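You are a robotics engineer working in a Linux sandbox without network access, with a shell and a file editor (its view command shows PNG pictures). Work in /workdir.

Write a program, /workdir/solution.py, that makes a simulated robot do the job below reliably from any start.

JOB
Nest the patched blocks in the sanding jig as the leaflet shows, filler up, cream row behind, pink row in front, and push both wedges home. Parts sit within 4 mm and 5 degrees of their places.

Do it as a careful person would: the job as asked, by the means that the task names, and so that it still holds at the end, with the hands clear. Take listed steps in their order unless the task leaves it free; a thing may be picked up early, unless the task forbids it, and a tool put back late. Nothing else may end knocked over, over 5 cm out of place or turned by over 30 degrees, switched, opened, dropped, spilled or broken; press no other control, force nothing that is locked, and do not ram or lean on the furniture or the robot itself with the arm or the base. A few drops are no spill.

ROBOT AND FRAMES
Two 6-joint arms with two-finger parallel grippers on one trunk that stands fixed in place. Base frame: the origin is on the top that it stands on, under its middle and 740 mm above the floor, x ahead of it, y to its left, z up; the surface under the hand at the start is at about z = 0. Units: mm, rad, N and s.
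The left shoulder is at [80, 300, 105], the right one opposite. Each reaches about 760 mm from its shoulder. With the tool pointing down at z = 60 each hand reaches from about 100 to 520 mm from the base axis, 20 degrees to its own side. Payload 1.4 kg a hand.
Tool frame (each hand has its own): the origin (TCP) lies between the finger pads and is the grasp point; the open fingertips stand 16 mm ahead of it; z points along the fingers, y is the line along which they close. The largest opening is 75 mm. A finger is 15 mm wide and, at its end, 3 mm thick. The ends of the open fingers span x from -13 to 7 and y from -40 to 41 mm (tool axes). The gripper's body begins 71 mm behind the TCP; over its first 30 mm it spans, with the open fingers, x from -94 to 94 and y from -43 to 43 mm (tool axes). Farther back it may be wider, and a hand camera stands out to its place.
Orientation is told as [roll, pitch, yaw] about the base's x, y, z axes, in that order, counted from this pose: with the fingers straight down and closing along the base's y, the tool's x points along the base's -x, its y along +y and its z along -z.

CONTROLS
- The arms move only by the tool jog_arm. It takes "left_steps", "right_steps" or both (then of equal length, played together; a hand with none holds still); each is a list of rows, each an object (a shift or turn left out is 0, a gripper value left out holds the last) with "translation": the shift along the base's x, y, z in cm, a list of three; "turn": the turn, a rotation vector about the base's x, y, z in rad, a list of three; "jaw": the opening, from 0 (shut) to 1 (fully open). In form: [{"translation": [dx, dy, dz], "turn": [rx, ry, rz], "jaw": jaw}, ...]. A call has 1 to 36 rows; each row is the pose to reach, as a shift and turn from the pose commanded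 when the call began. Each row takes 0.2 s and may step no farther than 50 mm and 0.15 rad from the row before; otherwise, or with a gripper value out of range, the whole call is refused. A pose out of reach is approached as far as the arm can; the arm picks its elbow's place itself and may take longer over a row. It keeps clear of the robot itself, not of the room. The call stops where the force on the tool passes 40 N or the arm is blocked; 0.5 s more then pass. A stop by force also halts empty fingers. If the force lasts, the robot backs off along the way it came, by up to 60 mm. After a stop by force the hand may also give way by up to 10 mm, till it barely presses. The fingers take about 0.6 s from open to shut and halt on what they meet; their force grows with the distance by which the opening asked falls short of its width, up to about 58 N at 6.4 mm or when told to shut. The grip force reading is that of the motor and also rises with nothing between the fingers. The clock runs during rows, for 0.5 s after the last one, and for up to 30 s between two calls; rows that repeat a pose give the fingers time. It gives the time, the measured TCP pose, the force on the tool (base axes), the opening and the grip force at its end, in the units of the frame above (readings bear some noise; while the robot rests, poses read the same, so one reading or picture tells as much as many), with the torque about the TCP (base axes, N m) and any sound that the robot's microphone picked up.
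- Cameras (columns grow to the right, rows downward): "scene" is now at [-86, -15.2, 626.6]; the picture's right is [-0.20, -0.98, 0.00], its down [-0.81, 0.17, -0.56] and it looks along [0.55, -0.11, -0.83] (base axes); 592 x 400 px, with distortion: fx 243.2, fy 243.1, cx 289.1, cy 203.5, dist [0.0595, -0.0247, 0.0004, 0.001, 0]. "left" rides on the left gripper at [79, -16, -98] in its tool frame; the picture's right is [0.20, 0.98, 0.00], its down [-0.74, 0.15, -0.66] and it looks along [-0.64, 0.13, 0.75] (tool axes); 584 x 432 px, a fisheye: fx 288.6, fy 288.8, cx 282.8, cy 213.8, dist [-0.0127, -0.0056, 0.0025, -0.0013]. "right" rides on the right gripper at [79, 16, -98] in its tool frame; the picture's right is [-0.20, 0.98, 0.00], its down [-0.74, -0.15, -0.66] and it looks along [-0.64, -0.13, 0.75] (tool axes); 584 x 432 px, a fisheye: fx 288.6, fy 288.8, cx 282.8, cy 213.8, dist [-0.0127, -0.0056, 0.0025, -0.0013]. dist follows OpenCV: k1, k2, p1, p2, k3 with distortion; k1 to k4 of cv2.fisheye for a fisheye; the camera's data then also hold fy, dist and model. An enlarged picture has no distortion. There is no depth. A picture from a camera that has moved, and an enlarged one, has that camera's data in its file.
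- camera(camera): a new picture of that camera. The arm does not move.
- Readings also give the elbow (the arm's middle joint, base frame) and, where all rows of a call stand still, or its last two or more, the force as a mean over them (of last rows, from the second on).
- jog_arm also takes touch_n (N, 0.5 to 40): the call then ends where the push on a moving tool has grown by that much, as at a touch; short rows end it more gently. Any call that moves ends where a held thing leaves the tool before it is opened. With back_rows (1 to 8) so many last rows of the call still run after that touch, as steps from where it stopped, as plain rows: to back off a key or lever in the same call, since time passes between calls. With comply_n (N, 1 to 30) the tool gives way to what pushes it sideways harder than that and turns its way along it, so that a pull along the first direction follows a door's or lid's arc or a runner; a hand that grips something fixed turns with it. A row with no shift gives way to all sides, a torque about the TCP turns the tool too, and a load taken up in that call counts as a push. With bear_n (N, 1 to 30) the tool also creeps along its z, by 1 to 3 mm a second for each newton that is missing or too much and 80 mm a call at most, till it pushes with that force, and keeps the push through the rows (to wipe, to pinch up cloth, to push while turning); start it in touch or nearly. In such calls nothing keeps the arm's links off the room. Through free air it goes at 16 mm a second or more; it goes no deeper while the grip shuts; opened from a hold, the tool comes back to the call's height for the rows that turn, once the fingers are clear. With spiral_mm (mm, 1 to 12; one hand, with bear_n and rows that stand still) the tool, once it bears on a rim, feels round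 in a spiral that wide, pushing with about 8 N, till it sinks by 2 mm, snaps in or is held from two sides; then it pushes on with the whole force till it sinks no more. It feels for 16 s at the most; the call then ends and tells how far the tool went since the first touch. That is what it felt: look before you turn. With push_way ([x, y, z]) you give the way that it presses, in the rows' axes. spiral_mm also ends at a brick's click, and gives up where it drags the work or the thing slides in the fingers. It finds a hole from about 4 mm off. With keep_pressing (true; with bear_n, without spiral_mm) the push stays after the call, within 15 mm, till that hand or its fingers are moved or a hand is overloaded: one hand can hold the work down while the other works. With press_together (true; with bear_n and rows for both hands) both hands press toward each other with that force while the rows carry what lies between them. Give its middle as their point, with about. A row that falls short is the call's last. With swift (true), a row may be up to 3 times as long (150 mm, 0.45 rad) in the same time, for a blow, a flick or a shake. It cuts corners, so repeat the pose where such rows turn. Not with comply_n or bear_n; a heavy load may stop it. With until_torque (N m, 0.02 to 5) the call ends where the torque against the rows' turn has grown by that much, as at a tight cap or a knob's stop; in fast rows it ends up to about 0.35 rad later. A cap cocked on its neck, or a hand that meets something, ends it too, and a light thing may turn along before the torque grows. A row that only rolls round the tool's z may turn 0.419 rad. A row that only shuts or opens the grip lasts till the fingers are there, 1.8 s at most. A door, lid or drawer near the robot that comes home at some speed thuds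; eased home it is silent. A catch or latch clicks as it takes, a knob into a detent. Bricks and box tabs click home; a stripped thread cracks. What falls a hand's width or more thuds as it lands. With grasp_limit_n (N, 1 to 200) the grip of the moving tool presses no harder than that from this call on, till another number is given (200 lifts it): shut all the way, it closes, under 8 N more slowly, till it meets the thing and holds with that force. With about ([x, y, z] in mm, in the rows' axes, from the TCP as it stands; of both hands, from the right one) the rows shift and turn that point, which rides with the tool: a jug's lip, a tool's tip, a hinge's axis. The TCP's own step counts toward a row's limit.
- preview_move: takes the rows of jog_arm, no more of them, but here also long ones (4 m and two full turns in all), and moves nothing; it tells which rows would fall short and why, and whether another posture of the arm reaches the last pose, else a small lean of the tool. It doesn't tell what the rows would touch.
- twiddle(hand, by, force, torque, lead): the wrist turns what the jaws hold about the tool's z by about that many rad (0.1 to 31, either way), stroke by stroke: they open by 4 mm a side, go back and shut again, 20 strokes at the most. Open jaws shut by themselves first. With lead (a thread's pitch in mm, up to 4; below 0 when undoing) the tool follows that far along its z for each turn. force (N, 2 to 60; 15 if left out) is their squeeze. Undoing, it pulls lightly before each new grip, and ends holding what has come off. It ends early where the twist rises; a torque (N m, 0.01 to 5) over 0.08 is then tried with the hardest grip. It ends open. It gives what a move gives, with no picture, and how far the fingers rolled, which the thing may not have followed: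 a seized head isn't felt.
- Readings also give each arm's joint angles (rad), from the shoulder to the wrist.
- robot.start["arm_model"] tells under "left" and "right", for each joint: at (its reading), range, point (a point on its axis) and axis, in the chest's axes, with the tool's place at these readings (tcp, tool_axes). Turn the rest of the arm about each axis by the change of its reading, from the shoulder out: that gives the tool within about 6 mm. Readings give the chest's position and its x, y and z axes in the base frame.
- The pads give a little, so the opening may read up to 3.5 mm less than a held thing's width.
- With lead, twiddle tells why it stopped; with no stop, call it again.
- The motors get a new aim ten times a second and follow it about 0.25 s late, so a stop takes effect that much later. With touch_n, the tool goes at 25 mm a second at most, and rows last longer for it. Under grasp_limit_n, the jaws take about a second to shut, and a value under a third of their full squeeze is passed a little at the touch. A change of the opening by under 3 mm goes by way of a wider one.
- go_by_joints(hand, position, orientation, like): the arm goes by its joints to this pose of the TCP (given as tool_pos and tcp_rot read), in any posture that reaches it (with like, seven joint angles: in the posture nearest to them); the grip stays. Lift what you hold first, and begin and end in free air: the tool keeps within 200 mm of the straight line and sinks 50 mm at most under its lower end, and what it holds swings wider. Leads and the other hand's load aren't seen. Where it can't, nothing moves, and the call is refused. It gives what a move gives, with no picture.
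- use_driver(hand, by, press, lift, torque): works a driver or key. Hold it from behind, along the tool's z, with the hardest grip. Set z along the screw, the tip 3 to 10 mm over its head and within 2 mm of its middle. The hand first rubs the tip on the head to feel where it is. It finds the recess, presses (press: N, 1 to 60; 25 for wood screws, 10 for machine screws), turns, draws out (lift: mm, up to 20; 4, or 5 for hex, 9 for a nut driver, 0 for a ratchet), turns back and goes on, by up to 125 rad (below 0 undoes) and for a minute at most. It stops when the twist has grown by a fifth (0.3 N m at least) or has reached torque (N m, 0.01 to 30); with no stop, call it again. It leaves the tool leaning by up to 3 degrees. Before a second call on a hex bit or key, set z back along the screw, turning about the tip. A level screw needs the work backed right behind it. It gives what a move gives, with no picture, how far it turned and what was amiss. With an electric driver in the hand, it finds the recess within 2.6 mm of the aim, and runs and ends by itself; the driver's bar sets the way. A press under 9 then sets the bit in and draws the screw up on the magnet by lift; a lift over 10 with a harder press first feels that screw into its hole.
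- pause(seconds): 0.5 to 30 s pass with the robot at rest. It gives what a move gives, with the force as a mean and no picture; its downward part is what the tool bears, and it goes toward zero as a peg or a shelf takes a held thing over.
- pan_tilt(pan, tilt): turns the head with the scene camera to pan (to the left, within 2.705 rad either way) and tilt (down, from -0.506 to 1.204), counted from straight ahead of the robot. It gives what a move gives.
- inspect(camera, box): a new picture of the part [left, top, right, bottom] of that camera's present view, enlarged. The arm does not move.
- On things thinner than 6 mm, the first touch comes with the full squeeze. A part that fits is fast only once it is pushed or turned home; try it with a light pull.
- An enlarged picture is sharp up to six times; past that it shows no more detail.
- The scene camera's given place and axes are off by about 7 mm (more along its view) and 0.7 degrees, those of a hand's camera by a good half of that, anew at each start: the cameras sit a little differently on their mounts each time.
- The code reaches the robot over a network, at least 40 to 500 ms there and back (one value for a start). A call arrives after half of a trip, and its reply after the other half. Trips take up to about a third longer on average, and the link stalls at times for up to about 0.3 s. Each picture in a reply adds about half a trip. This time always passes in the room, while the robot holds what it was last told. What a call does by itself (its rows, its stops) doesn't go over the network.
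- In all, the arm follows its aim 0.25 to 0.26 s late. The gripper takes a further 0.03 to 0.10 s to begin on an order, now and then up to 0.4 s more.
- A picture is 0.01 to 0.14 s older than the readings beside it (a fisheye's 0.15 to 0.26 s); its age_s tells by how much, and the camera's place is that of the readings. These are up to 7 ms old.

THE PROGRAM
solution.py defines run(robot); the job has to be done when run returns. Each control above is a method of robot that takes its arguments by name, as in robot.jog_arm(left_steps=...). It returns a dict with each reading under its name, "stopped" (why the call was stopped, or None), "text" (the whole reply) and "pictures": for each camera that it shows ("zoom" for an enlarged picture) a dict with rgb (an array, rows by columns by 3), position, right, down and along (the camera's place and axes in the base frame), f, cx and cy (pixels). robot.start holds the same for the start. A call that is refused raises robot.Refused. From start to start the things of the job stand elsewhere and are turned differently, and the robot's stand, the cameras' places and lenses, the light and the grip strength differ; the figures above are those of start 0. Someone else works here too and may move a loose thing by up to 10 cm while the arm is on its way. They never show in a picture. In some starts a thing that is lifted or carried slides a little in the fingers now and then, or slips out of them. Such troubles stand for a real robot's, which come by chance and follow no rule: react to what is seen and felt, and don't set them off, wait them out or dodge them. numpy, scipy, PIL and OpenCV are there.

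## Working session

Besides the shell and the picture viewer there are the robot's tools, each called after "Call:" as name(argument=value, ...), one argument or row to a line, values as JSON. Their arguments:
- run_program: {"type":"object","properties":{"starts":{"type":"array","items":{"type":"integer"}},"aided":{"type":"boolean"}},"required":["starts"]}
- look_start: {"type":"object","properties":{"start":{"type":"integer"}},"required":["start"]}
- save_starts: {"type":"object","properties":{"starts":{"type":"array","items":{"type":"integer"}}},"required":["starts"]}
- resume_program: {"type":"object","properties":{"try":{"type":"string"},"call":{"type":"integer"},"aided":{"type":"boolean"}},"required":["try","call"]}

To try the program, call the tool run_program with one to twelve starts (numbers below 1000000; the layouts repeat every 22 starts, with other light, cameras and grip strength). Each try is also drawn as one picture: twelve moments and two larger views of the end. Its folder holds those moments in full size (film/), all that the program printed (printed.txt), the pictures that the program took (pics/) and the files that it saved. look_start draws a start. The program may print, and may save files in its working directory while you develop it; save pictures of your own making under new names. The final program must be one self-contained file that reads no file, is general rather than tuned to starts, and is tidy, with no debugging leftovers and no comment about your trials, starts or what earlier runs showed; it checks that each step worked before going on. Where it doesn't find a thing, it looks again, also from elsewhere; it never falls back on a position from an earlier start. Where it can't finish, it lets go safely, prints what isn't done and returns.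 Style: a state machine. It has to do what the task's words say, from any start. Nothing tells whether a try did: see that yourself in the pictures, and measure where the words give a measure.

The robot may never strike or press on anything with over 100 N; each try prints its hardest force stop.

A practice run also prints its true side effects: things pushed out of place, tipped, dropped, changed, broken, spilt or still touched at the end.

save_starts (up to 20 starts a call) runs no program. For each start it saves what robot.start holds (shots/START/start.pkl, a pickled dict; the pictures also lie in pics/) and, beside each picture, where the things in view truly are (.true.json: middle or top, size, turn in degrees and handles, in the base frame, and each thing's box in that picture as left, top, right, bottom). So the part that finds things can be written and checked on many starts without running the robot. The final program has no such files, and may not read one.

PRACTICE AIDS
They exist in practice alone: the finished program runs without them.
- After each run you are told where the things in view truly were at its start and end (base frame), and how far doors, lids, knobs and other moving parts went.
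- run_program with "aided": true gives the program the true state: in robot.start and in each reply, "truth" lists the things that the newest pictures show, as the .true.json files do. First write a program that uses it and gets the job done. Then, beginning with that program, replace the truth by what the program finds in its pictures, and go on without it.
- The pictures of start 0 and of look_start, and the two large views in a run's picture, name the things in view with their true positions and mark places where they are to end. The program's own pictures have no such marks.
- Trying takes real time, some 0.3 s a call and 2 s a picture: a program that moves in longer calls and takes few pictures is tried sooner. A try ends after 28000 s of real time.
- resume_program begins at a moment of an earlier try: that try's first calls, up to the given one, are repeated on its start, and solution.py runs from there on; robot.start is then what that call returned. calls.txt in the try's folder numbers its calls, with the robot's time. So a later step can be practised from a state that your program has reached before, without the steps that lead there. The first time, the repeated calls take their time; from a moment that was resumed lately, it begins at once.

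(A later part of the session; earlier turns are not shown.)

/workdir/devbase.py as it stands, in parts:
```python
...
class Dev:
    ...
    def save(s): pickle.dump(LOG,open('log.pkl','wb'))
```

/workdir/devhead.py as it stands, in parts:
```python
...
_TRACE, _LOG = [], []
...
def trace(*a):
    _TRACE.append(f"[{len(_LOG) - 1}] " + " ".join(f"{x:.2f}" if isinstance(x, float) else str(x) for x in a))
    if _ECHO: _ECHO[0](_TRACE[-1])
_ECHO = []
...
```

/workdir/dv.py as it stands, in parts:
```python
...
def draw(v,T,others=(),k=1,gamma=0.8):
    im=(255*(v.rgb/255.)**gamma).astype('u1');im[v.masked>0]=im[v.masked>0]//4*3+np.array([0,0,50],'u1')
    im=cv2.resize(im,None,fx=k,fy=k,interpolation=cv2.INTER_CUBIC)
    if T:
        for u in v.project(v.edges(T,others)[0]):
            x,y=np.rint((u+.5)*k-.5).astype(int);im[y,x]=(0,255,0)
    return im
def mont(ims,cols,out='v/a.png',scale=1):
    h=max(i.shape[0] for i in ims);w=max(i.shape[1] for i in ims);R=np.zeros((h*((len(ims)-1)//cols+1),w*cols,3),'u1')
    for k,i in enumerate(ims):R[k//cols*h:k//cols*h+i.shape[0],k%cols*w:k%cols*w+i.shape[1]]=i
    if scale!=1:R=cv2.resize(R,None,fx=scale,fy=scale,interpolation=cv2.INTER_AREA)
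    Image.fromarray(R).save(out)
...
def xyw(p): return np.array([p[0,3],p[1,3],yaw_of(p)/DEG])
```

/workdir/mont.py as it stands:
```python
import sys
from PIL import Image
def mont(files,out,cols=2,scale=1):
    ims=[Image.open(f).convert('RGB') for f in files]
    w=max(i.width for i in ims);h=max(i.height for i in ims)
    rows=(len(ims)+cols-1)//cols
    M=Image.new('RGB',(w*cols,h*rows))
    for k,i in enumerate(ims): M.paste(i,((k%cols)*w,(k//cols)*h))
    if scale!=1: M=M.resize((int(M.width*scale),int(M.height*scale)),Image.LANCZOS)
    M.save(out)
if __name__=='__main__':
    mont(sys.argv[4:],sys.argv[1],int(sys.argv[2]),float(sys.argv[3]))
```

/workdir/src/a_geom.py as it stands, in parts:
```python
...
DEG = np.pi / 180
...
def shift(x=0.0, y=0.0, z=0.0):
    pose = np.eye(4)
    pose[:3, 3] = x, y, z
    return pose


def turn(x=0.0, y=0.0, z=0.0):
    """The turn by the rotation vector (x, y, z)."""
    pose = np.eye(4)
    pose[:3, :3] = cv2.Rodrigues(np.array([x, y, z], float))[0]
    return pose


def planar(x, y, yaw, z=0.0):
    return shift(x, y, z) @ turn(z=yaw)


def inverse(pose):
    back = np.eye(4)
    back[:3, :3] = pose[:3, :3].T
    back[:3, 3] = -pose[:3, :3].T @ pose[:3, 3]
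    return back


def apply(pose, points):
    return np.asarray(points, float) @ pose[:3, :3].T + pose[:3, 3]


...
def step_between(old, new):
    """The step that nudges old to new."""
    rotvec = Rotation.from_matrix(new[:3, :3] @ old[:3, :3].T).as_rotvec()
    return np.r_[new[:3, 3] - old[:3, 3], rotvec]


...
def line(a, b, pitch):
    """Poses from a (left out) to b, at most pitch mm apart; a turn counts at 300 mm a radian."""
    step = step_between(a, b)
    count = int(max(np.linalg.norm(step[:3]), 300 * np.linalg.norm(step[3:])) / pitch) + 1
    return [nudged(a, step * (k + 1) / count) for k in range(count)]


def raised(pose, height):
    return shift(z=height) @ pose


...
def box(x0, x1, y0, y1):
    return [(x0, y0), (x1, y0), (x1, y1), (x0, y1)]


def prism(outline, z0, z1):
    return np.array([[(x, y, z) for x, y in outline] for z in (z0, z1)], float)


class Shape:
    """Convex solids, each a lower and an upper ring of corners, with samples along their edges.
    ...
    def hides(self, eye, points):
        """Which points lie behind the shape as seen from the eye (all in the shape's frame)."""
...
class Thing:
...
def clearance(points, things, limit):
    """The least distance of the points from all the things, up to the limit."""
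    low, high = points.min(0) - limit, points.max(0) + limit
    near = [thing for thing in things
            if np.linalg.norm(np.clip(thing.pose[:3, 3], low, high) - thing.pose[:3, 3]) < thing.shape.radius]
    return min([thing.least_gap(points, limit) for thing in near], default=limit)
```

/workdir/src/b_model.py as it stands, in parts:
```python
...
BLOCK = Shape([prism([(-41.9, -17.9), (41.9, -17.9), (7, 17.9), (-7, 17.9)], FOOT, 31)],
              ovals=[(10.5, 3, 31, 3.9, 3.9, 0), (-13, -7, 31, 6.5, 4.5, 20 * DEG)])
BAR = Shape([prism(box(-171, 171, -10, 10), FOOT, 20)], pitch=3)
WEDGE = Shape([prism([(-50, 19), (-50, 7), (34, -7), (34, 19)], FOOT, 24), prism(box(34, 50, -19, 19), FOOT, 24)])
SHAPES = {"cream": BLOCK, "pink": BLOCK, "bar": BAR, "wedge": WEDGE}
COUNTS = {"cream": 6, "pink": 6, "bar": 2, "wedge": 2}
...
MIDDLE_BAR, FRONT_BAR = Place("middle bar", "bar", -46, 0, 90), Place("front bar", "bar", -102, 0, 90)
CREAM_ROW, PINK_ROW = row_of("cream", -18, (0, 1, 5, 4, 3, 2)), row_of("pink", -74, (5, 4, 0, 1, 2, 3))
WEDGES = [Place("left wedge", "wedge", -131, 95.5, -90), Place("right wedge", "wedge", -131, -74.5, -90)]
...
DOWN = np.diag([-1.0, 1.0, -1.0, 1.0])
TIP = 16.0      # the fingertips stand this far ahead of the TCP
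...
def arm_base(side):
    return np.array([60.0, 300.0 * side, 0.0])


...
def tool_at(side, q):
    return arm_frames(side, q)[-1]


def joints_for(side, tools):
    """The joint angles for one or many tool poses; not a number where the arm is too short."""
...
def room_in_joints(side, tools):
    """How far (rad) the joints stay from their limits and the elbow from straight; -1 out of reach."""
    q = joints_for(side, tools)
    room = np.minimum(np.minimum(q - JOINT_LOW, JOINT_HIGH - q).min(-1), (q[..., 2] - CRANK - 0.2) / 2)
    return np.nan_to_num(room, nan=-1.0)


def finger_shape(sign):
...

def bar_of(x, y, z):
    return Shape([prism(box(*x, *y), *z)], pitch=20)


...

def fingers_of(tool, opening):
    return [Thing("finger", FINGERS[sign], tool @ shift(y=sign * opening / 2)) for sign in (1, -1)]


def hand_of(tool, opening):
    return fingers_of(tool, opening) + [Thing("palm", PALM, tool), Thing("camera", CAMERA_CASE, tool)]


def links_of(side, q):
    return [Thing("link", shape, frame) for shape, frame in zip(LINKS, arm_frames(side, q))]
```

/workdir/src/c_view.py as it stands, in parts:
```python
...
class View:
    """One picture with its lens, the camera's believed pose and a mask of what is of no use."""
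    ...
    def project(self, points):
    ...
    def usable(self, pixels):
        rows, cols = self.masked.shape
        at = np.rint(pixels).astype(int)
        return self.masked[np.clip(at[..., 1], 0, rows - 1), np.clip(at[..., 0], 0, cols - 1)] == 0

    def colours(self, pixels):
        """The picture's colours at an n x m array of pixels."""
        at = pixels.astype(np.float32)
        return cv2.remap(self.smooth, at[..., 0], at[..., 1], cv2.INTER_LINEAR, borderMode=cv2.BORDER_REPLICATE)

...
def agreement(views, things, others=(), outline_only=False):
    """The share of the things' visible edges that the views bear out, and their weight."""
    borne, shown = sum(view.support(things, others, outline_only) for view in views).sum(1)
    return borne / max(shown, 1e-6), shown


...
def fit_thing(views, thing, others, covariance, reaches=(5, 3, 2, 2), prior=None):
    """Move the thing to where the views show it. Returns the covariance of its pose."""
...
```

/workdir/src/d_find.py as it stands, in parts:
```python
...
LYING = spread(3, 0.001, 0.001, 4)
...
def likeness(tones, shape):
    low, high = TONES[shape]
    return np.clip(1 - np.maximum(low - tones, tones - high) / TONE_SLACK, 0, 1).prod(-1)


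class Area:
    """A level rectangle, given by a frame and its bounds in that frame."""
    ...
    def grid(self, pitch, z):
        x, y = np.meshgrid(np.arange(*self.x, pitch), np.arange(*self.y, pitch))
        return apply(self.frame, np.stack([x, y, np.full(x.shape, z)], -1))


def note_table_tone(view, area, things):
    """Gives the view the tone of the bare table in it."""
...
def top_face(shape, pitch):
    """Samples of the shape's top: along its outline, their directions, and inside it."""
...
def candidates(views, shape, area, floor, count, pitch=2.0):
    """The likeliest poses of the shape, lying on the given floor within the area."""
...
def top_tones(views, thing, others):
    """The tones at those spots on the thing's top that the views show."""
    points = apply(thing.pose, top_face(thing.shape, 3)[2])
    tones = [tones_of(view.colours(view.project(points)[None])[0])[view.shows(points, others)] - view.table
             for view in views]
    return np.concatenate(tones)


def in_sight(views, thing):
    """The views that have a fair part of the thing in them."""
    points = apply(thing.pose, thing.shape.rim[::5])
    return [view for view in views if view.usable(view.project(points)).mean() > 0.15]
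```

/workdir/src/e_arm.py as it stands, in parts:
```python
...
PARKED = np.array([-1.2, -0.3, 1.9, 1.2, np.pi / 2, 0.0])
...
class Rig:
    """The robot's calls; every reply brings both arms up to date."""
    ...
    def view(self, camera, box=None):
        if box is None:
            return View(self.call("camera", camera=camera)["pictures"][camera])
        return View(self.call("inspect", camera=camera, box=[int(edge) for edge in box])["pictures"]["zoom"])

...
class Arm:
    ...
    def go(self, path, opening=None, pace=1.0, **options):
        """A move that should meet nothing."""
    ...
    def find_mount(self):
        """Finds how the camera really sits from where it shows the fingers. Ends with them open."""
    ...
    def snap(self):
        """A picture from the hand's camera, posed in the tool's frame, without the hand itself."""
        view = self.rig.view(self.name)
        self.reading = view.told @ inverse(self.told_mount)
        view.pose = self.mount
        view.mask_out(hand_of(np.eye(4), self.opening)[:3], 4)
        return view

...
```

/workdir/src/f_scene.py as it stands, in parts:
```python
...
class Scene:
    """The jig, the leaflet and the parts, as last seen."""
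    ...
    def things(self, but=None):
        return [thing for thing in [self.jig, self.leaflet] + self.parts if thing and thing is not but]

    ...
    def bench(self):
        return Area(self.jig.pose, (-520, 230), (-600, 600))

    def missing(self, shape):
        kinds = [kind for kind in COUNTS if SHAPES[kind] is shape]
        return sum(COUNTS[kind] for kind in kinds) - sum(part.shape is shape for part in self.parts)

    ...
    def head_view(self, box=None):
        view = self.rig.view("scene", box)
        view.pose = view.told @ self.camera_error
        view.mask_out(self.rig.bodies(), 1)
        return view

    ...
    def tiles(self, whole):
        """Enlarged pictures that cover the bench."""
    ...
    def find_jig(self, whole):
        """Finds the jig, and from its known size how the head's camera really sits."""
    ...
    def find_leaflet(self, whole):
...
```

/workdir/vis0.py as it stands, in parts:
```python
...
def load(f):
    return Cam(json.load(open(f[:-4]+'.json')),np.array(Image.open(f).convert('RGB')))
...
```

```bash
cd /workdir; cat >> dv.py <<'EOF'
class End(BaseException): pass
def load_log(run):
    L=pickle.load(open(run+'/log.pkl','rb'));fs=sorted(glob.glob(run+'/pics/*.png'),key=lambda f:int(os.path.basename(f).split('_')[0]))
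    k=3
    for i,l in enumerate(L):
        for c,p in l[2]['pictures'].items():
            if i==0: p['file']=f'{run}/pics/000_{c}.png'
            else: p['file']=fs[k] if k<len(fs) else None;k+=1
    return L
def with_rgb(r):
    r=dict(r);r['pictures']={c:dict(p,rgb=np.array(Image.open(p['file']).convert('RGB'))) for c,p in r['pictures'].items() if p['file'] and os.path.exists(p['file'])};return r
class Replay:
    class Refused(Exception): pass
    def __init__(s,run,stop=10**9):
        s.L=load_log(run);s.k=0;s.start=with_rgb(s.L[0][2]);s.stop=stop;devhead._LOG[:]=[0]
    def __getattr__(s,name):
        def call(**k):
            if s.k+1>=len(s.L) or s.k+1>s.stop: raise End()
            if s.L[s.k+1][0]!=name: print('DIVERGED at',s.k+1,name,s.L[s.k+1][0]);raise End()
            s.k+=1;devhead._LOG.append(0);r=s.L[s.k][2]
            if 'refused' in r: raise s.Refused(r['refused'])
            return with_rgb(r)
        return call
def truth_of(L):
    d={}
    for l in L:
        for t in l[2].get('truth') or []: d[tuple(t['centre'])]=t
    return [t for t in d.values() if t['name']!='leaflet']
def kind_of(t): return [k for k in SHAPES if k in t['name']][0]
EOF
python3 - <<'EOF'
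s=open('src/e_arm.py').read()
s=s.replace('''        self.reading = view.told @ inverse(self.told_mount)
''','''        trace("snap", step_between(self.reading, view.told @ inverse(self.told_mount)) * U)  #dev
''')
open('src/e_arm.py','w').write(s)
EOF
cat >> src/f_scene.py <<'EOF'

    # ------------------------------------------------------------ the parts

    def kind_of(self, views, thing):
        """The thing's kind by the tone of its top, if that shows and suits its shape."""
        tones = top_tones(views, thing, self.things(but=thing))
        if len(tones) < 6 or likeness(tones, thing.shape).mean() < 0.4:
            return None
        red, yellow, _ = np.median(tones, axis=0)
        trace("tone", np.median(tones, axis=0))  #dev
        return {BAR: "bar", WEDGE: "wedge", BLOCK: "pink" if red > 0 else "cream"}[thing.shape]

    def overlaps(self, thing):
        points = apply(thing.pose, np.vstack([thing.shape.rim[::3], [0, 0, 10]]))
        return clearance(points, self.things(but=thing), 1) < -3

    def find_parts(self, views, area, floor=0.0):
        """Looks in the views for the parts that are missing."""
        for shape in (BAR, WEDGE, BLOCK):
            if not self.missing(shape):
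                continue
            found = []
            for pose in candidates(views, shape, area, floor, COUNTS["pink"] * 2 * (shape is BLOCK) + 6):
                part = Thing(None, shape, pose)
                own = in_sight(views, part)
                if own and not self.overlaps(part):
                    fit_thing(own, part, self.things(), LYING, (4, 3, 2, 2))
                    found.append((*agreement(own, [part], self.things()), part, own))
            for share, shown, part, own in sorted(found, key=lambda fit: -fit[0]):
                if share > 0.6 and shown > 30 and self.missing(shape) and not self.overlaps(part):
                    part.kind = self.kind_of(own, part)
                    if part.kind:
                        self.parts.append(part)
                if not self.overlaps(part) or part.kind: trace("part", part.kind, xyw(part.pose), share, shown)  #dev
EOF
cat > t_sv.py <<'EOF'
from dv import *
devhead._ECHO.clear();ims=[];TN={}
for run in sys.argv[1:]:
    R=Replay(run);rig=Rig(R);scene=Scene(rig);t0=time.time();devhead._TRACE.clear()
    for arm in rig.arms:
        arm.find_mount();q0=joints_for(arm.side,arm.reading)
        arm.go([tool_at(arm.side,q0+(PARKED-q0)*k/10) for k in range(1,11)])
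    whole=scene.head_view();scene.find_jig(whole);scene.find_leaflet(whole);V=scene.tiles(whole)
    for v in V: note_table_tone(v,scene.bench(),scene.things())
    t1=time.time();scene.find_parts(V,scene.bench())
    T=truth_of(R.L);E=[];P=[]
    for t in T:
        p=min(scene.parts,key=lambda p:np.linalg.norm(p.pose[:2,3]-t['centre'][:2]));e=xyw(p.pose)-[*t['centre'][:2],t['yaw']];e[2]=(e[2]+90)%180-90 if p.kind=='bar' else (e[2]+180)%360-180
        if abs(e).max()>20 or p.kind!=kind_of(t): print('  MISS',t['name'],t['centre'],p.kind,e)
        else:
            E.append(e);P.append(t['centre'][:2]);TN.setdefault(p.kind,[]).append(np.median(top_tones(in_sight(V,p),p,scene.things(p)),0))
    E=np.array(E);P=np.array(P);A=np.zeros((len(E),2,3));A[:,0,0]=A[:,1,1]=1;A[:,0,2]=-P[:,1];A[:,1,2]=P[:,0];A=A.reshape(-1,3);x=np.linalg.lstsq(A,E[:,:2].ravel(),rcond=None)[0];r=(E[:,:2].ravel()-A@x).reshape(-1,2)
    sh=[(l.split()[2],l.split()[-2]) for l in devhead._TRACE if ' part ' in l]
    print(run,len(V),len(scene.parts),'mean',E.mean(0),'rigid res',r.std(0),abs(r).max().round(1),E[:,2].std().round(1),'min ok',min(s for k,s in sh if k!='None'),'max rej',max([s for k,s in sh if k=='None'],default=0),'t',round(t1-t0,1),round(time.time()-t1,1))
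    ims.append(draw(whole,scene.things()))
    pickle.dump(dict(jig=scene.jig.pose,leaflet=scene.leaflet.pose,parts=[(kind_of(t),planar(*t['centre'][:2],t['yaw']*DEG)) for t in T]),open('lay/%s.pkl'%run.split('start')[1],'wb'))
for k,v in TN.items(): print(k,np.min(v,0),np.mean(v,0),np.max(v,0))
mont(ims[-6:],3)
EOF
mkdir -p lay; python3 t_sv.py runs/008_start* runs/009_start*
```

```text
  MISS patched pink block [200.0, 355.0, 16.0] cream [  39.15 -106.64  177.19]
  MISS patched cream block [167.0, -401.0, 16.0] pink [ 75.95 136.75  12.26]
runs/008_start0 8 14 mean [-3.56  1.98 -0.61] rigid res [0.26 0.35] 0.7 0.2 min ok 0.95 max rej 0.69 t 3.0 9.4
  MISS patched cream block [149.0, -488.0, 16.0] cream [152.75 166.63  -8.96]
  MISS patched pink block [209.0, -345.0, 16.0] cream [ 92.75  23.63 110.04]
  MISS patched pink block [210.0, 301.0, 16.0] cream [   5.31 -119.01  163.25]
  MISS patched pink block [286.0, -456.0, 16.0] cream [124.53 -30.43 -19.75]
runs/008_start10 6 12 mean [-15.47   4.95  -0.4 ] rigid res [0.3  0.34] 0.6 0.3 min ok 0.95 max rej 0.68 t 2.7 8.5
  MISS patched cream block [217.0, 544.0, 16.0] bar [   5.41 -287.58  -10.91]
  MISS patched cream block [314.0, 666.0, 16.0] wedge [ 224.83 -114.18  -22.97]
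  MISS patched cream block [435.0, 548.0, 16.0] wedge [103.83   3.82 154.03]
  MISS patched pink block [222.0, 650.0, 16.0] wedge [316.83 -98.18 114.03]
  MISS patched pink block [315.0, 543.0, 16.0] wedge [223.83   8.82 107.03]
  MISS patched pink block [442.0, 691.0, 16.0] wedge [  96.83 -139.18 -139.97]
  MISS clamp bar [132.0, 451.0, 10.0] bar [  90.41 -194.58   -9.91]
runs/008_start11 8 9 mean [-6.48  5.59 -0.01] rigid res [0.59 2.33] 6.5 0.1 min ok 0.94 max rej 0.57 t 2.8 8.6
  MISS patched cream block [219.0, 435.0, 16.0] cream [ 193.36   -3.95 -168.17]
  MISS patched cream block [352.0, 615.0, 16.0] cream [  60.36 -183.95  -11.17]
  MISS patched pink block [155.0, 495.0, 16.0] cream [257.36 -63.95   4.83]
  MISS patched pink block [272.0, -251.0, 16.0] pink [-41.48 117.18 -77.19]
  MISS patched pink block [347.0, 422.0, 16.0] cream [  65.36    9.05 -135.17]
runs/008_start2 9 11 mean [-16.87   3.4   -0.29] rigid res [0.71 2.21] 6.9 0.4 min ok 0.95 max rej 0.62 t 3.0 8.8
  MISS patched cream block [240.0, 338.0, 16.0] pink [ 87.38 -30.4  165.22]
  MISS patched cream block [350.0, 489.0, 16.0] pink [160.03 -40.58  11.03]
  MISS patched pink block [134.0, 420.0, 16.0] bar [  28.66 -157.5     6.63]
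  MISS clamp bar [156.0, 142.0, 10.0] bar [  6.66 120.5   -1.37]
  MISS clamp bar [249.0, 48.0, 10.0] bar [-86.34 214.5  -18.37]
runs/008_start3 8 12 mean [-12.14   7.01  -0.97] rigid res [0.26 0.33] 0.5 0.2 min ok 0.91 max rej 0.58 t 3.0 9.7
  MISS patched cream block [164.0, -633.0, 16.0] pink [270.6  142.45 -21.23]
  MISS patched cream block [345.0, -496.0, 16.0] pink [ 89.6    5.45 128.77]
  MISS patched cream block [439.0, -674.0, 16.0] wedge [  90.42  148.74 -162.5 ]
  MISS patched pink block [186.0, -504.0, 16.0] pink [ 248.6    13.45 -146.23]
  MISS patched pink block [300.0, -590.0, 16.0] pink [134.6   99.45  94.77]
  MISS clamp bar [277.0, -237.0, 10.0] bar [-127.34   27.65    8.89]
runs/008_start4 8 10 mean [-12.61   5.91  -0.42] rigid res [0.26 0.42] 0.8 0.3 min ok 0.96 max rej 0.53 t 3.0 8.2
  MISS patched cream block [128.0, -423.0, 16.0] bar [ 90.76 140.19 -29.75]
  MISS patched pink block [232.0, -446.0, 16.0] cream [107.63  60.61  15.85]
  MISS patched pink block [210.0, 210.0, 16.0] cream [116.36  39.06  27.98]
  MISS patched pink block [260.0, -562.0, 16.0] cream [ 79.63 176.61  -8.15]
  MISS clamp bar [238.0, -163.0, 10.0] bar [ -19.24 -119.81    0.25]
runs/008_start5 8 12 mean [ 9.08 -2.92 -0.05] rigid res [0.26 0.31] 0.5 0.2 min ok 0.92 max rej 0.57 t 2.6 8.2
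  MISS patched cream block [184.0, -689.0, 16.0] bar [-145.93  159.88  -13.03]
  MISS patched cream block [300.0, -541.0, 16.0] pink [185.86 116.85 176.03]
  MISS patched cream block [420.0, -721.0, 16.0] wedge [141.38 173.28 -10.06]
  MISS patched pink block [213.0, -568.0, 16.0] bar [-174.93   38.88    1.97]
  MISS patched pink block [251.0, -689.0, 16.0] bar [-212.93  159.88  -31.03]
  MISS clamp bar [208.0, -332.0, 10.0] bar [-8.04 21.72 -0.9 ]
runs/008_start7 8 11 mean [-5.79 17.08 -0.52] rigid res [0.28 0.32] 0.5 0.3 min ok 0.91 max rej 0.59 t 2.6 9.6
  MISS patched cream block [194.0, 394.0, 16.0] cream [ 217.41   11.85 -143.66]
  MISS patched cream block [325.0, 560.0, 16.0] cream [  86.41 -154.15 -147.66]
  MISS patched pink block [172.0, 533.0, 16.0] cream [ 239.41 -127.15   54.34]
  MISS patched pink block [324.0, 407.0, 16.0] cream [87.41 -1.15 22.34]
  MISS patched pink block [461.0, 590.0, 16.0] wedge [  38.21 -129.19  -62.46]
  MISS clamp bar [267.0, 142.0, 10.0] bar [-73.13  17.46   0.46]
runs/008_start8 8 10 mean [-10.39   2.46   0.04] rigid res [0.25 0.27] 0.5 0.3 min ok 0.94 max rej 0.78 t 3.0 9.9
  MISS patched pink block [151.0, 434.0, 16.0] cream [ 111.91 -105.88  157.41]
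runs/008_start9 9 15 mean [11.73  3.61  0.35] rigid res [0.22 0.3 ] 0.5 0.3 min ok 0.92 max rej 0.82 t 2.6 10.5
runs/009_start15 6 16 mean [-10.53   6.38  -0.26] rigid res [0.29 0.24] 0.6 0.2 min ok 0.95 max rej 0.64 t 3.0 8.8
runs/009_start16 6 16 mean [ 3.42 -0.67 -0.51] rigid res [0.35 0.27] 0.7 0.4 min ok 0.95 max rej 0.69 t 3.2 8.3
runs/009_start19 8 16 mean [0.15 9.13 0.1 ] rigid res [0.28 0.35] 0.7 0.3 min ok 0.94 max rej 0.58 t 2.9 10.0
cream [-0.13 -0.01  0.41] [-0.06  0.01  0.55] [-0.01  0.03  0.63]
pink [ 0.08 -0.01  0.19] [0.09 0.   0.3 ] [0.12 0.03 0.37]
bar [ 0.22  0.13 -0.52] [ 0.25  0.16 -0.34] [ 0.26  0.21 -0.18]
wedge [ 0.81  0.09 -0.62] [ 0.84  0.1  -0.55] [ 0.88  0.12 -0.45]
```

```bash
cd /workdir; python3 t_sv.py runs/008_start{0,3,11,7} >/dev/null; python3 -c "
from PIL import Image;import numpy as np
a=np.array(Image.open('v/a.png'));Image.fromarray(np.vstack([a[:400,:1184],np.hstack([a[:400,1184:],a[400:,:592]])])).resize((1600,1081),Image.BICUBIC).save('v/a.png')"
```

```text
(no output)
```

View /workdir/v/a.png

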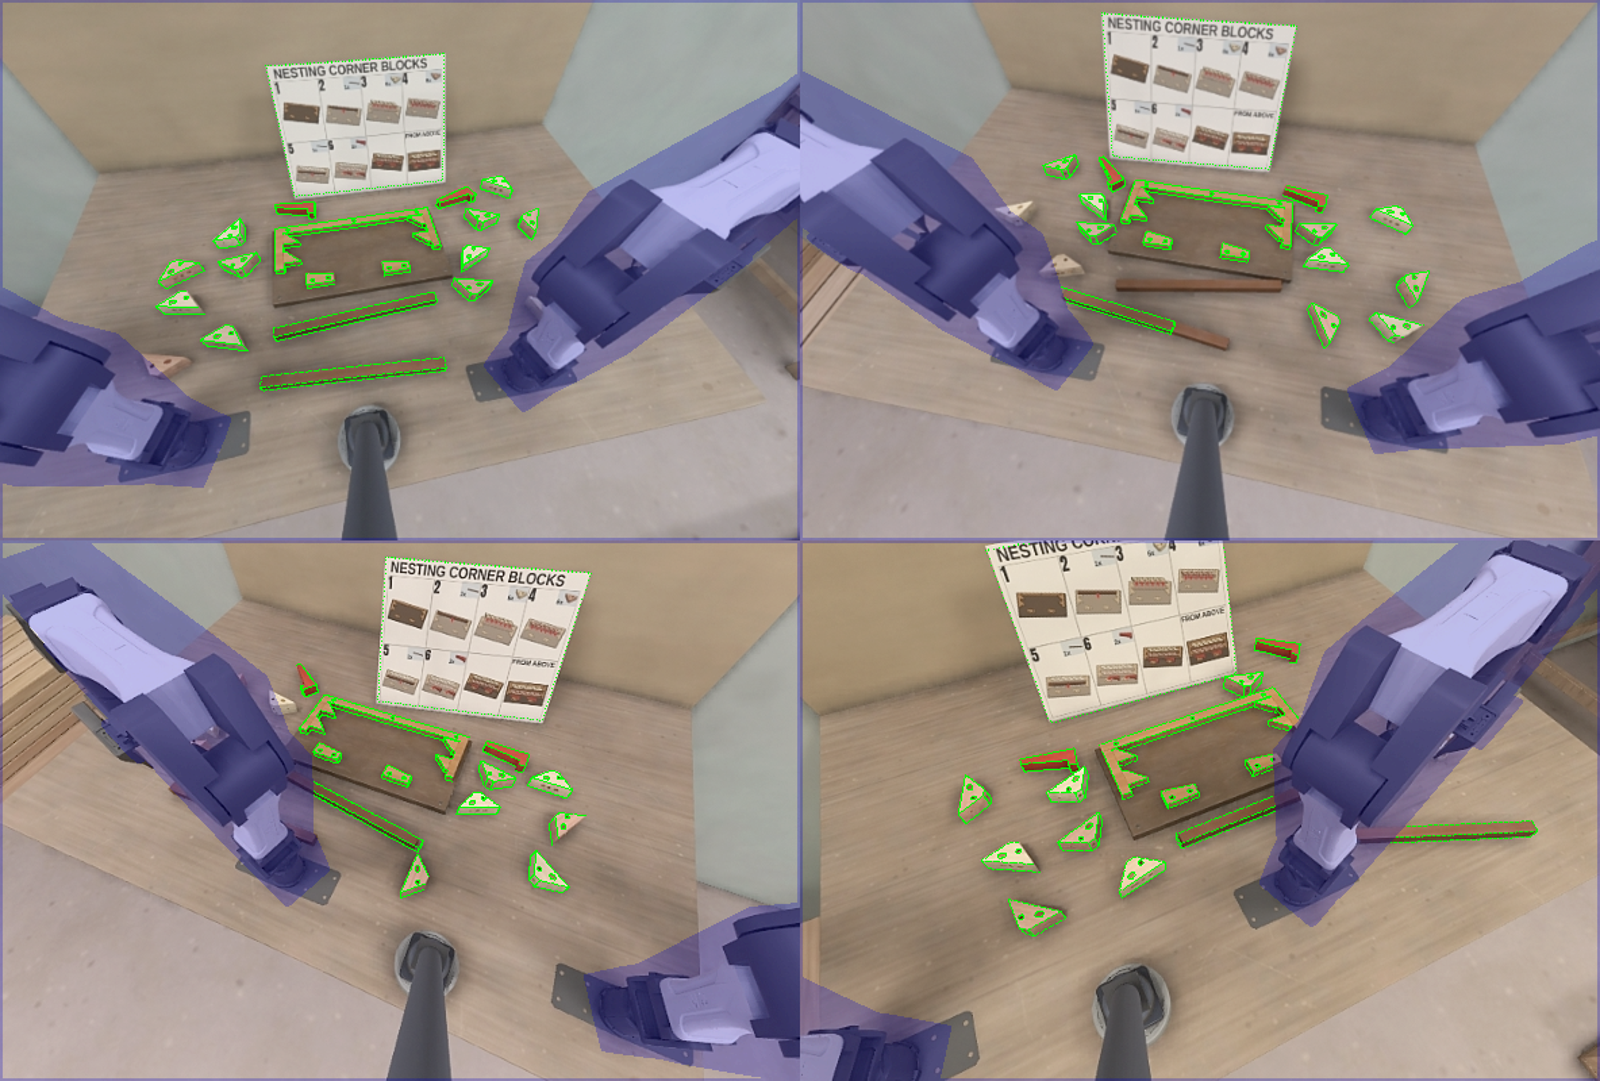

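```bash
cd /workdir; python3 - <<'EOF'
s=open('src/b_model.py').read()
a=s.index('def bar_of');b=s.index('def fingers_of')
s=s[:a]+'''def boxes(*bounds):
    return Shape([prism(box(*bound[:4]), *bound[4:]) for bound in bounds], pitch=20)


FINGERS = {sign: finger_shape(sign) for sign in (1, -1)}
PALM = boxes((-94, 12, -50, 50, -170, -60))
CAMERA_CASE = boxes((10, 98, -43, 43, -130, -71))
LINKS = [boxes((-38, 48, -38, 38, 0, 135)),
         boxes((-33, 33, -36, 36, -30, 190), (-42, 42, -48, 48, 190, 303)),
         boxes((-95, 35, -44, 44, -38, 100), (-95, -25, -40, 40, 100, 275)),
         boxes((-40, 40, -42, 42, -108, 33))]
MAST = Shape([prism(box(-60, 60, -60, 60), 0, 45), prism(box(-35, 30, -30, 30), 45, 600)], pitch=20)
STAND = [Thing("mast", MAST, shift(-60))] + [
    Thing("plinth", boxes((-42, 42, -105, 105, 0, 8)), shift(*arm_base(side))) for side in (1, -1)]


'''+s[b:]
open('src/b_model.py','w').write(s)
EOF
cat > t0.py <<'EOF'
from dv import *
import itertools
r=pickle.load(open('shots/0/start.pkl','rb'));eye=np.array([-86,-15,627.])
P=[]
for f in glob.glob('lay/*.pkl'):
    for k,p in pickle.load(open(f,'rb'))['parts']: P.append(apply(p,top_face(SHAPES[k],3)[0][np.linspace(0,len(top_face(SHAPES[k],3)[0])-1,20).astype(int)]))
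P=np.array(P)
def test(q):
    hid=np.zeros(len(P)*20,bool)
    for s in(1,-1):
        T=tool_at(s,q)
        for t in hand_of(T,75)+links_of(s,q):
            b=inverse(t.pose);hid|=t.shape.hides(apply(b,eye),apply(b,P.reshape(-1,3)))
    h=hid.reshape(-1,20).mean(1);c=np.vstack([apply(t.pose,t.shape.corners) for t in hand_of(T,75)+links_of(-1,q)[1:]])
    print(q,(h>.3).sum(),(h>.6).sum(),'tcp',T[:3,3].round(),'box',c.min(0).round(),c.max(0).round())
test(PARKED)
for q1 in(-1.8,-2.2,-2.5):
    for q2,q3,q4 in((-.1,1.9,1.3),(.15,1.65,1.4),(.35,1.4,1.45),(.6,1.15,1.45)):test(np.array([q1,q2,q3,q4,1.57,0]))
EOF
python3 t0.py
```

```text
[-1.2  -0.3   1.9   1.2   1.57  0.  ] 30 26 tcp [ 142. -512.  169.] box [ -24. -594.   67.] [ 217. -180.  455.]
[-1.8  -0.1   1.9   1.3   1.57  0.  ] 27 23 tcp [  12. -506.  129.] box [ -63. -607.   72.] [ 119. -238.  469.]
[-1.8   0.15  1.65  1.4   1.57  0.  ] 18 12 tcp [   2. -547.  132.] box [ -74. -660.   70.] [ 105. -275.  467.]
[-1.8   0.35  1.4   1.45  1.57  0.  ] 13 6 tcp [  -9. -596.  131.] box [ -85. -709.   66.] [ 100. -271.  453.]
[-1.8   0.6   1.15  1.45  1.57  0.  ] 7 2 tcp [ -22. -653.  101.] box [ -98. -766.   62.] [ 101. -268.  423.]
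[-2.2  -0.1   1.9   1.3   1.57  0.  ] 24 19 tcp [ -65. -471.  129.] box [-159. -575.   72.] [ 129. -230.  469.]
[-2.2   0.15  1.65  1.4   1.57  0.  ] 14 9 tcp [ -89. -505.  132.] box [-191. -618.   70.] [  99. -265.  467.]
[-2.2   0.35  1.4   1.45  1.57  0.  ] 6 4 tcp [-119. -546.  131.] box [-221. -659.   66.] [ 102. -262.  453.]
[-2.2   0.6   1.15  1.45  1.57  0.  ] 2 1 tcp [-153. -593.  101.] box [-255. -707.   62.] [ 103. -259.  423.]
[-2.5  -0.1   1.9   1.3   1.57  0.  ] 22 17 tcp [-110. -427.  129.] box [-213. -522.   72.] [ 130. -230.  469.]
[-2.5   0.15  1.65  1.4   1.57  0.  ] 10 5 tcp [-143. -452.  132.] box [-256. -554.   70.] [  95. -261.  467.]
[-2.5   0.35  1.4   1.45  1.57  0.  ] 4 1 tcp [-184. -482.  131.] box [-297. -584.   66.] [  99. -258.  453.]
[-2.5   0.6   1.15  1.45  1.57  0.  ] 1 1 tcp [-231. -517.  101.] box [-344. -619.   62.] [ 101. -257.  423.]
```

```bash
cd /workdir; cat > t0.py <<'EOF'
from dv import *
ims=[]
for run in ('008_start0','008_start7','008_start11','009_start15','009_start16','009_start19'):
    L=load_log('runs/'+run);l=[l for l in L[1:] if 'scene' in l[2]['pictures']][0];v=View(with_rgb(l[2])['pictures']['scene'])
    J=pickle.load(open('lay/%s.pkl'%run.split('start')[1],'rb'))['jig']
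    g=Area(J,(-900,700),(-1100,1100)).grid(4,0);px=v.project(g);o=(v.colours(px)*v.usable(px)[...,None]).astype('u1').transpose(1,0,2)[::-1,::-1].copy()
    for X in range(-800,700,200): cv2.line(o,(0,(700-X)//4),(20,(700-X)//4),(255,255,0));cv2.putText(o,str(X),(22,(700-X)//4+4),0,.35,(255,255,0))
    for s in(1,-1):
        b=apply(inverse(J),arm_base(s));cv2.circle(o,(int((1100-b[1])/4),int((700-b[0])/4)),430//4,(0,255,0))
    ims.append(o)
mont(ims,3)
EOF
python3 t0.py
```

```text
(no output)
```

View /workdir/v/a.png

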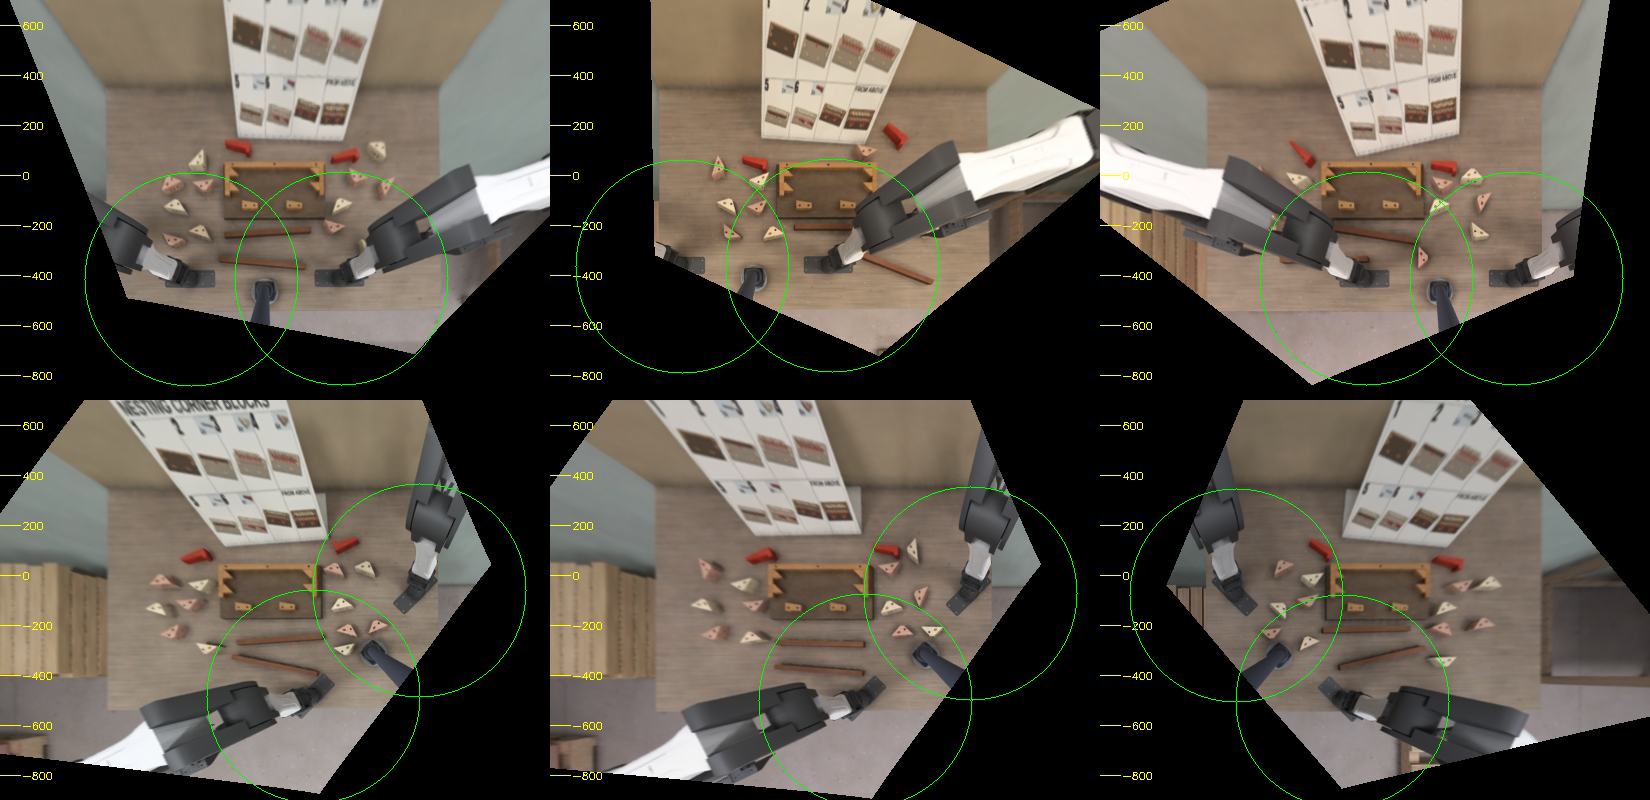

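```bash
cd /workdir; cat > solution.py <<'EOF'
def run(robot):
    for pan in (1.9, -1.9):
        robot.pan_tilt(pan=pan, tilt=0.6)
        robot.camera(camera="scene")
EOF
```

```text
(no output)
```

Call:
run_program(
  starts=[19,7],
  aided=true,
)

```text
start 19: the program ran to its end; ended at 6 s after 4 calls; force stops 0; side effects: none; picture: runs/010_start19/film.png
truly, at the start (base frame, mm): patched cream block middle [120.0, -40.0, 16.0], turned -21.0 degrees; patched cream block middle [437.0, -471.0, 16.0], turned 136.0 degrees; patched cream block middle [139.0, 122.0, 16.0], turned -89.0 degrees; patched cream block middle [585.0, -321.0, 16.0], turned -27.0 degrees; patched cream block middle [303.0, 112.0, 16.0], turned 141.0 degrees; patched cream block middle [775.0, -375.0, 16.0], turned -47.0 degrees; patched pink block middle [525.0, -371.0, 16.0], turned -67.0 degrees; patched pink block middle [43.0, 79.0, 16.0], turned 140.0 degrees; patched pink block middle [231.0, 64.0, 16.0], turned 148.0 degrees; patched pink block middle [687.0, -313.0, 16.0], turned 145.0 degrees; patched pink block middle [255.0, 234.0, 16.0], turned -17.0 degrees; clamp bar middle [285.0, -294.0, 10.0], turned -32.0 degrees; clamp bar middle [320.0, -170.0, 10.0], turned -44.0 degrees; red wedge middle [410.0, 175.0, 12.0], turned -72.0 degrees; red wedge middle [727.0, -216.0, 12.0], turned -53.0 degrees; leaflet middle [724.0, 53.0, 133.0], turned -51.0 degrees
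truly, at the end (base frame, mm): patched cream block middle [437.0, -471.0, 16.0], turned 136.0 degrees; patched cream block middle [585.0, -321.0, 16.0], turned -27.0 degrees; patched cream block middle [303.0, 112.0, 16.0], turned 141.0 degrees; patched cream block middle [775.0, -375.0, 16.0], turned -47.0 degrees; patched pink block middle [525.0, -371.0, 16.0], turned -67.0 degrees; patched pink block middle [687.0, -313.0, 16.0], turned 145.0 degrees; patched pink block middle [255.0, 234.0, 16.0], turned -17.0 degrees; clamp bar middle [285.0, -294.0, 10.0], turned -32.0 degrees; clamp bar middle [320.0, -170.0, 10.0], turned -44.0 degrees; red wedge middle [410.0, 175.0, 12.0], turned -72.0 degrees; red wedge middle [727.0, -216.0, 12.0], turned -53.0 degrees; leaflet middle [724.0, 53.0, 133.0], turned -51.0 degrees

start 7: the program ran to its end; ended at 7 s after 4 calls; force stops 0; side effects: none; picture: runs/010_start7/film.png
truly, at the start (base frame, mm): patched cream block middle [183.0, -74.0, 16.0], turned -78.0 degrees; patched cream block middle [184.0, -689.0, 16.0], turned 81.0 degrees; patched cream block middle [292.0, 97.0, 16.0], turned -119.0 degrees; patched cream block middle [300.0, -541.0, 16.0], turned -101.0 degrees; patched cream block middle [381.0, -28.0, 16.0], turned 111.0 degrees; patched cream block middle [420.0, -721.0, 16.0], turned -118.0 degrees; patched pink block middle [213.0, -568.0, 16.0], turned -114.0 degrees; patched pink block middle [175.0, 96.0, 16.0], turned 52.0 degrees; patched pink block middle [251.0, -689.0, 16.0], turned -81.0 degrees; patched pink block middle [276.0, -19.0, 16.0], turned 110.0 degrees; patched pink block middle [494.0, -440.0, 16.0], turned 75.0 degrees; patched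 pink block middle [435.0, 132.0, 16.0], turned 163.0 degrees; clamp bar middle [48.0, -549.0, 10.0], turned 68.0 degrees; clamp bar middle [208.0, -332.0, 10.0], turned -90.0 degrees; red wedge middle [457.0, -3.0, 12.0], turned -99.0 degrees; red wedge middle [571.0, -563.0, 12.0], turned -127.0 degrees
truly, at the end (base frame, mm): patched cream block middle [184.0, -689.0, 16.0], turned 81.0 degrees; patched cream block middle [292.0, 97.0, 16.0], turned -119.0 degrees; patched cream block middle [300.0, -541.0, 16.0], turned -101.0 degrees; patched cream block middle [381.0, -28.0, 16.0], turned 111.0 degrees; patched cream block middle [420.0, -721.0, 16.0], turned -118.0 degrees; patched pink block middle [213.0, -568.0, 16.0], turned -114.0 degrees; patched pink block middle [251.0, -689.0, 16.0], turned -81.0 degrees; patched pink block middle [276.0, -19.0, 16.0], turned 110.0 degrees; patched pink block middle [494.0, -440.0, 16.0], turned 75.0 degrees; patched pink block middle [435.0, 132.0, 16.0], turned 163.0 degrees; clamp bar middle [48.0, -549.0, 10.0], turned 68.0 degrees; clamp bar middle [208.0, -332.0, 10.0], turned -90.0 degrees; red wedge middle [457.0, -3.0, 12.0], turned -99.0 degrees; red wedge middle [571.0, -563.0, 12.0], turned -127.0 degrees; leaflet middle [656.0, -247.0, 133.0], turned -94.0 degrees
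```

```bash
cd /workdir; python3 mont.py v/a.png 2 1 $(ls runs/010_start*/pics/*scene.png | grep -v 000_)
```

```text
(no output)
```

View /workdir/v/a.png

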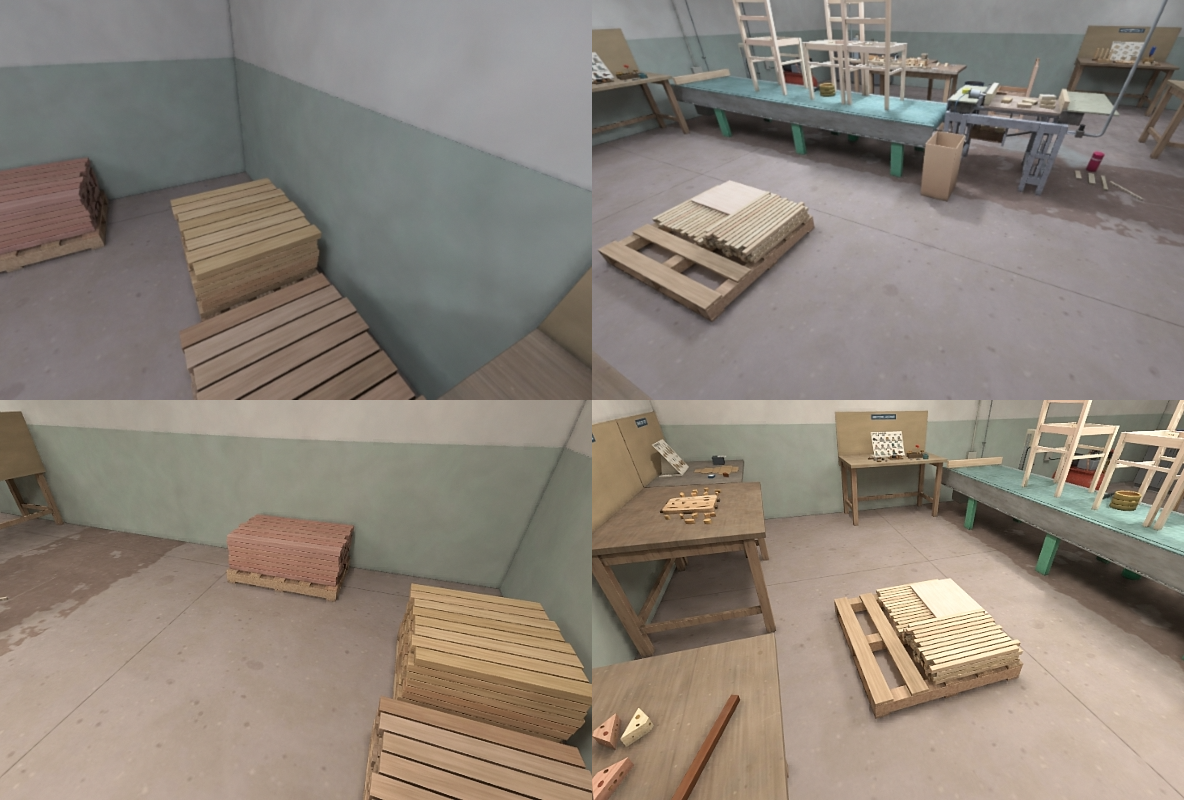

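```bash
cd /workdir; cat > t0.py <<'EOF'
from dv import *
def grip(top,yaw,lean,bite=8.5,cant=0):
    return shift(0,0,top-bite+4)@turn(z=yaw)@turn(y=lean)@turn(x=cant)@DOWN@shift(1.5,0,4-TIP)
for name,J in (('0',(480,-40,0)),('9',(490,64,0)),('17',(498,80,0)),('13',(493,-139,0)),('7',(428,-291,0)),('15',(523,56,-45)),('16',(523,56,-45)),('19',(509,-42,45))):
  J=planar(J[0],J[1],J[2]*DEG)
  for up in (40,0):
    out=[]
    for p in [MIDDLE_BAR]+sorted(CREAM_ROW,key=lambda p:p.name)+sorted(PINK_ROW,key=lambda p:p.name)+[FRONT_BAR]+WEDGES:
        o=''
        for s in(1,-1):
            b=[l for l in sorted(range(-50,51,5),key=abs) for f in(0,np.pi) if min(room_in_joints(s,raised(J@p.pose,u)@grip(SHAPES[p.kind].height,f,l*DEG)) for u in(0,up))>0.04]
            o+='%3s'%(abs(b[0]) if b else '-')
        out.append(o)
    print('%2s'%name,'%2d'%up,'|'.join(out))
EOF
python3 t0.py
```

```text
 0 40  20  5|  0 35| 15 30| 25 20| 35  0| 45  0| 50  0|  0 25|  5 15| 10 10| 20  0| 30  0| 40  0| 10  0|  0 10| 20  0
 0  0  15  0|  0 30| 10 25| 20 10| 30  0| 40  0| 45  0|  0 20|  0 10|  5  0| 15  0| 25  0| 35  0|  5  0|  0  5| 15  0
 9 40   5 30|  0  -|  0 50|  0 40| 10 35| 25 25| 35  5|  0 45|  0 35|  0 30|  5 20| 15 10| 20  5|  0 15|  0 30|  5  0
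 9  0   0 20|  0  -|  0 45|  0 35| 10 25| 20 15| 30  0|  0 40|  0 30|  0 20|  0 10|  5  5| 15  0|  0 10|  0 25|  0  0
17 40   0 35|  0  -|  0  -|  0 45|  5 35| 25 30| 35  5|  0 50|  0 40|  0 30|  5 25| 10 15| 20  5|  0 20|  0 35|  0  5
17  0   0 30|  0  -|  0 50|  0 40|  5 30| 20 20| 30  5|  0 45|  0 35|  0 25|  0 15|  5  5| 15  0|  0 15|  0 30|  0  0
13 40  40  0| 30 20| 40  5| 45  0|  -  0|  -  0|  -  0| 15 10| 25  5| 35  0| 40  0| 50  0|  -  0| 30  0| 10  0| 40  0
13  0  40  0| 25 15| 30  0| 40  0| 50  0|  -  0|  -  0| 10  5| 20  0| 30  0| 40  0| 45  0|  -  0| 25  0|  0  0| 35  0
 7 40   -  0| 40  0| 50  0|  -  0|  -  0|  -  0|  -  0| 30  0| 40  0| 50  0|  -  0|  -  0|  -  0| 50  0| 30  0|  -  0
 7  0   -  0| 35  0| 45  0|  -  0|  -  0|  -  0|  -  0| 25  0| 35  0| 45  0|  -  0|  -  0|  -  0| 50  0| 25  0|  -  0
15 40   5 35| 30  -| 25 50| 25 40| 25 30|  - 20|  - 10| 15  -|  5 50|  0 40|  0 30|  0 20|  0 10|  0 35|  5  -|  0 20
15  0   0 30| 25  -| 15 45| 10 35|  5 25|  0 15|  0  5| 15  -|  0 45|  0 35|  0 25|  0 15|  0  5|  0 30|  0 50|  0 15
16 40   5 35| 30  -| 25 50| 25 40| 25 30|  - 20|  - 10| 15  -|  5 50|  0 40|  0 30|  0 20|  0 10|  0 35|  5  -|  0 20
16  0   0 30| 25  -| 15 45| 10 35|  5 25|  0 15|  0  5| 15  -|  0 45|  0 35|  0 25|  0 15|  0  5|  0 30|  0 50|  0 15
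19 40  30  5|  5  -| 15  -| 25 30| 35 25| 45 25|  - 30|  5  0| 15  0| 25  0| 35  0| 45  5|  - 10| 30  0| 10  0| 45  0
19  0  25  0|  0  0| 10  0| 20  5| 30 10| 45 15|  - 20|  0  0| 10  0| 20  0| 30  0| 40  0|  -  5| 25  0|  5  0| 40  0
```

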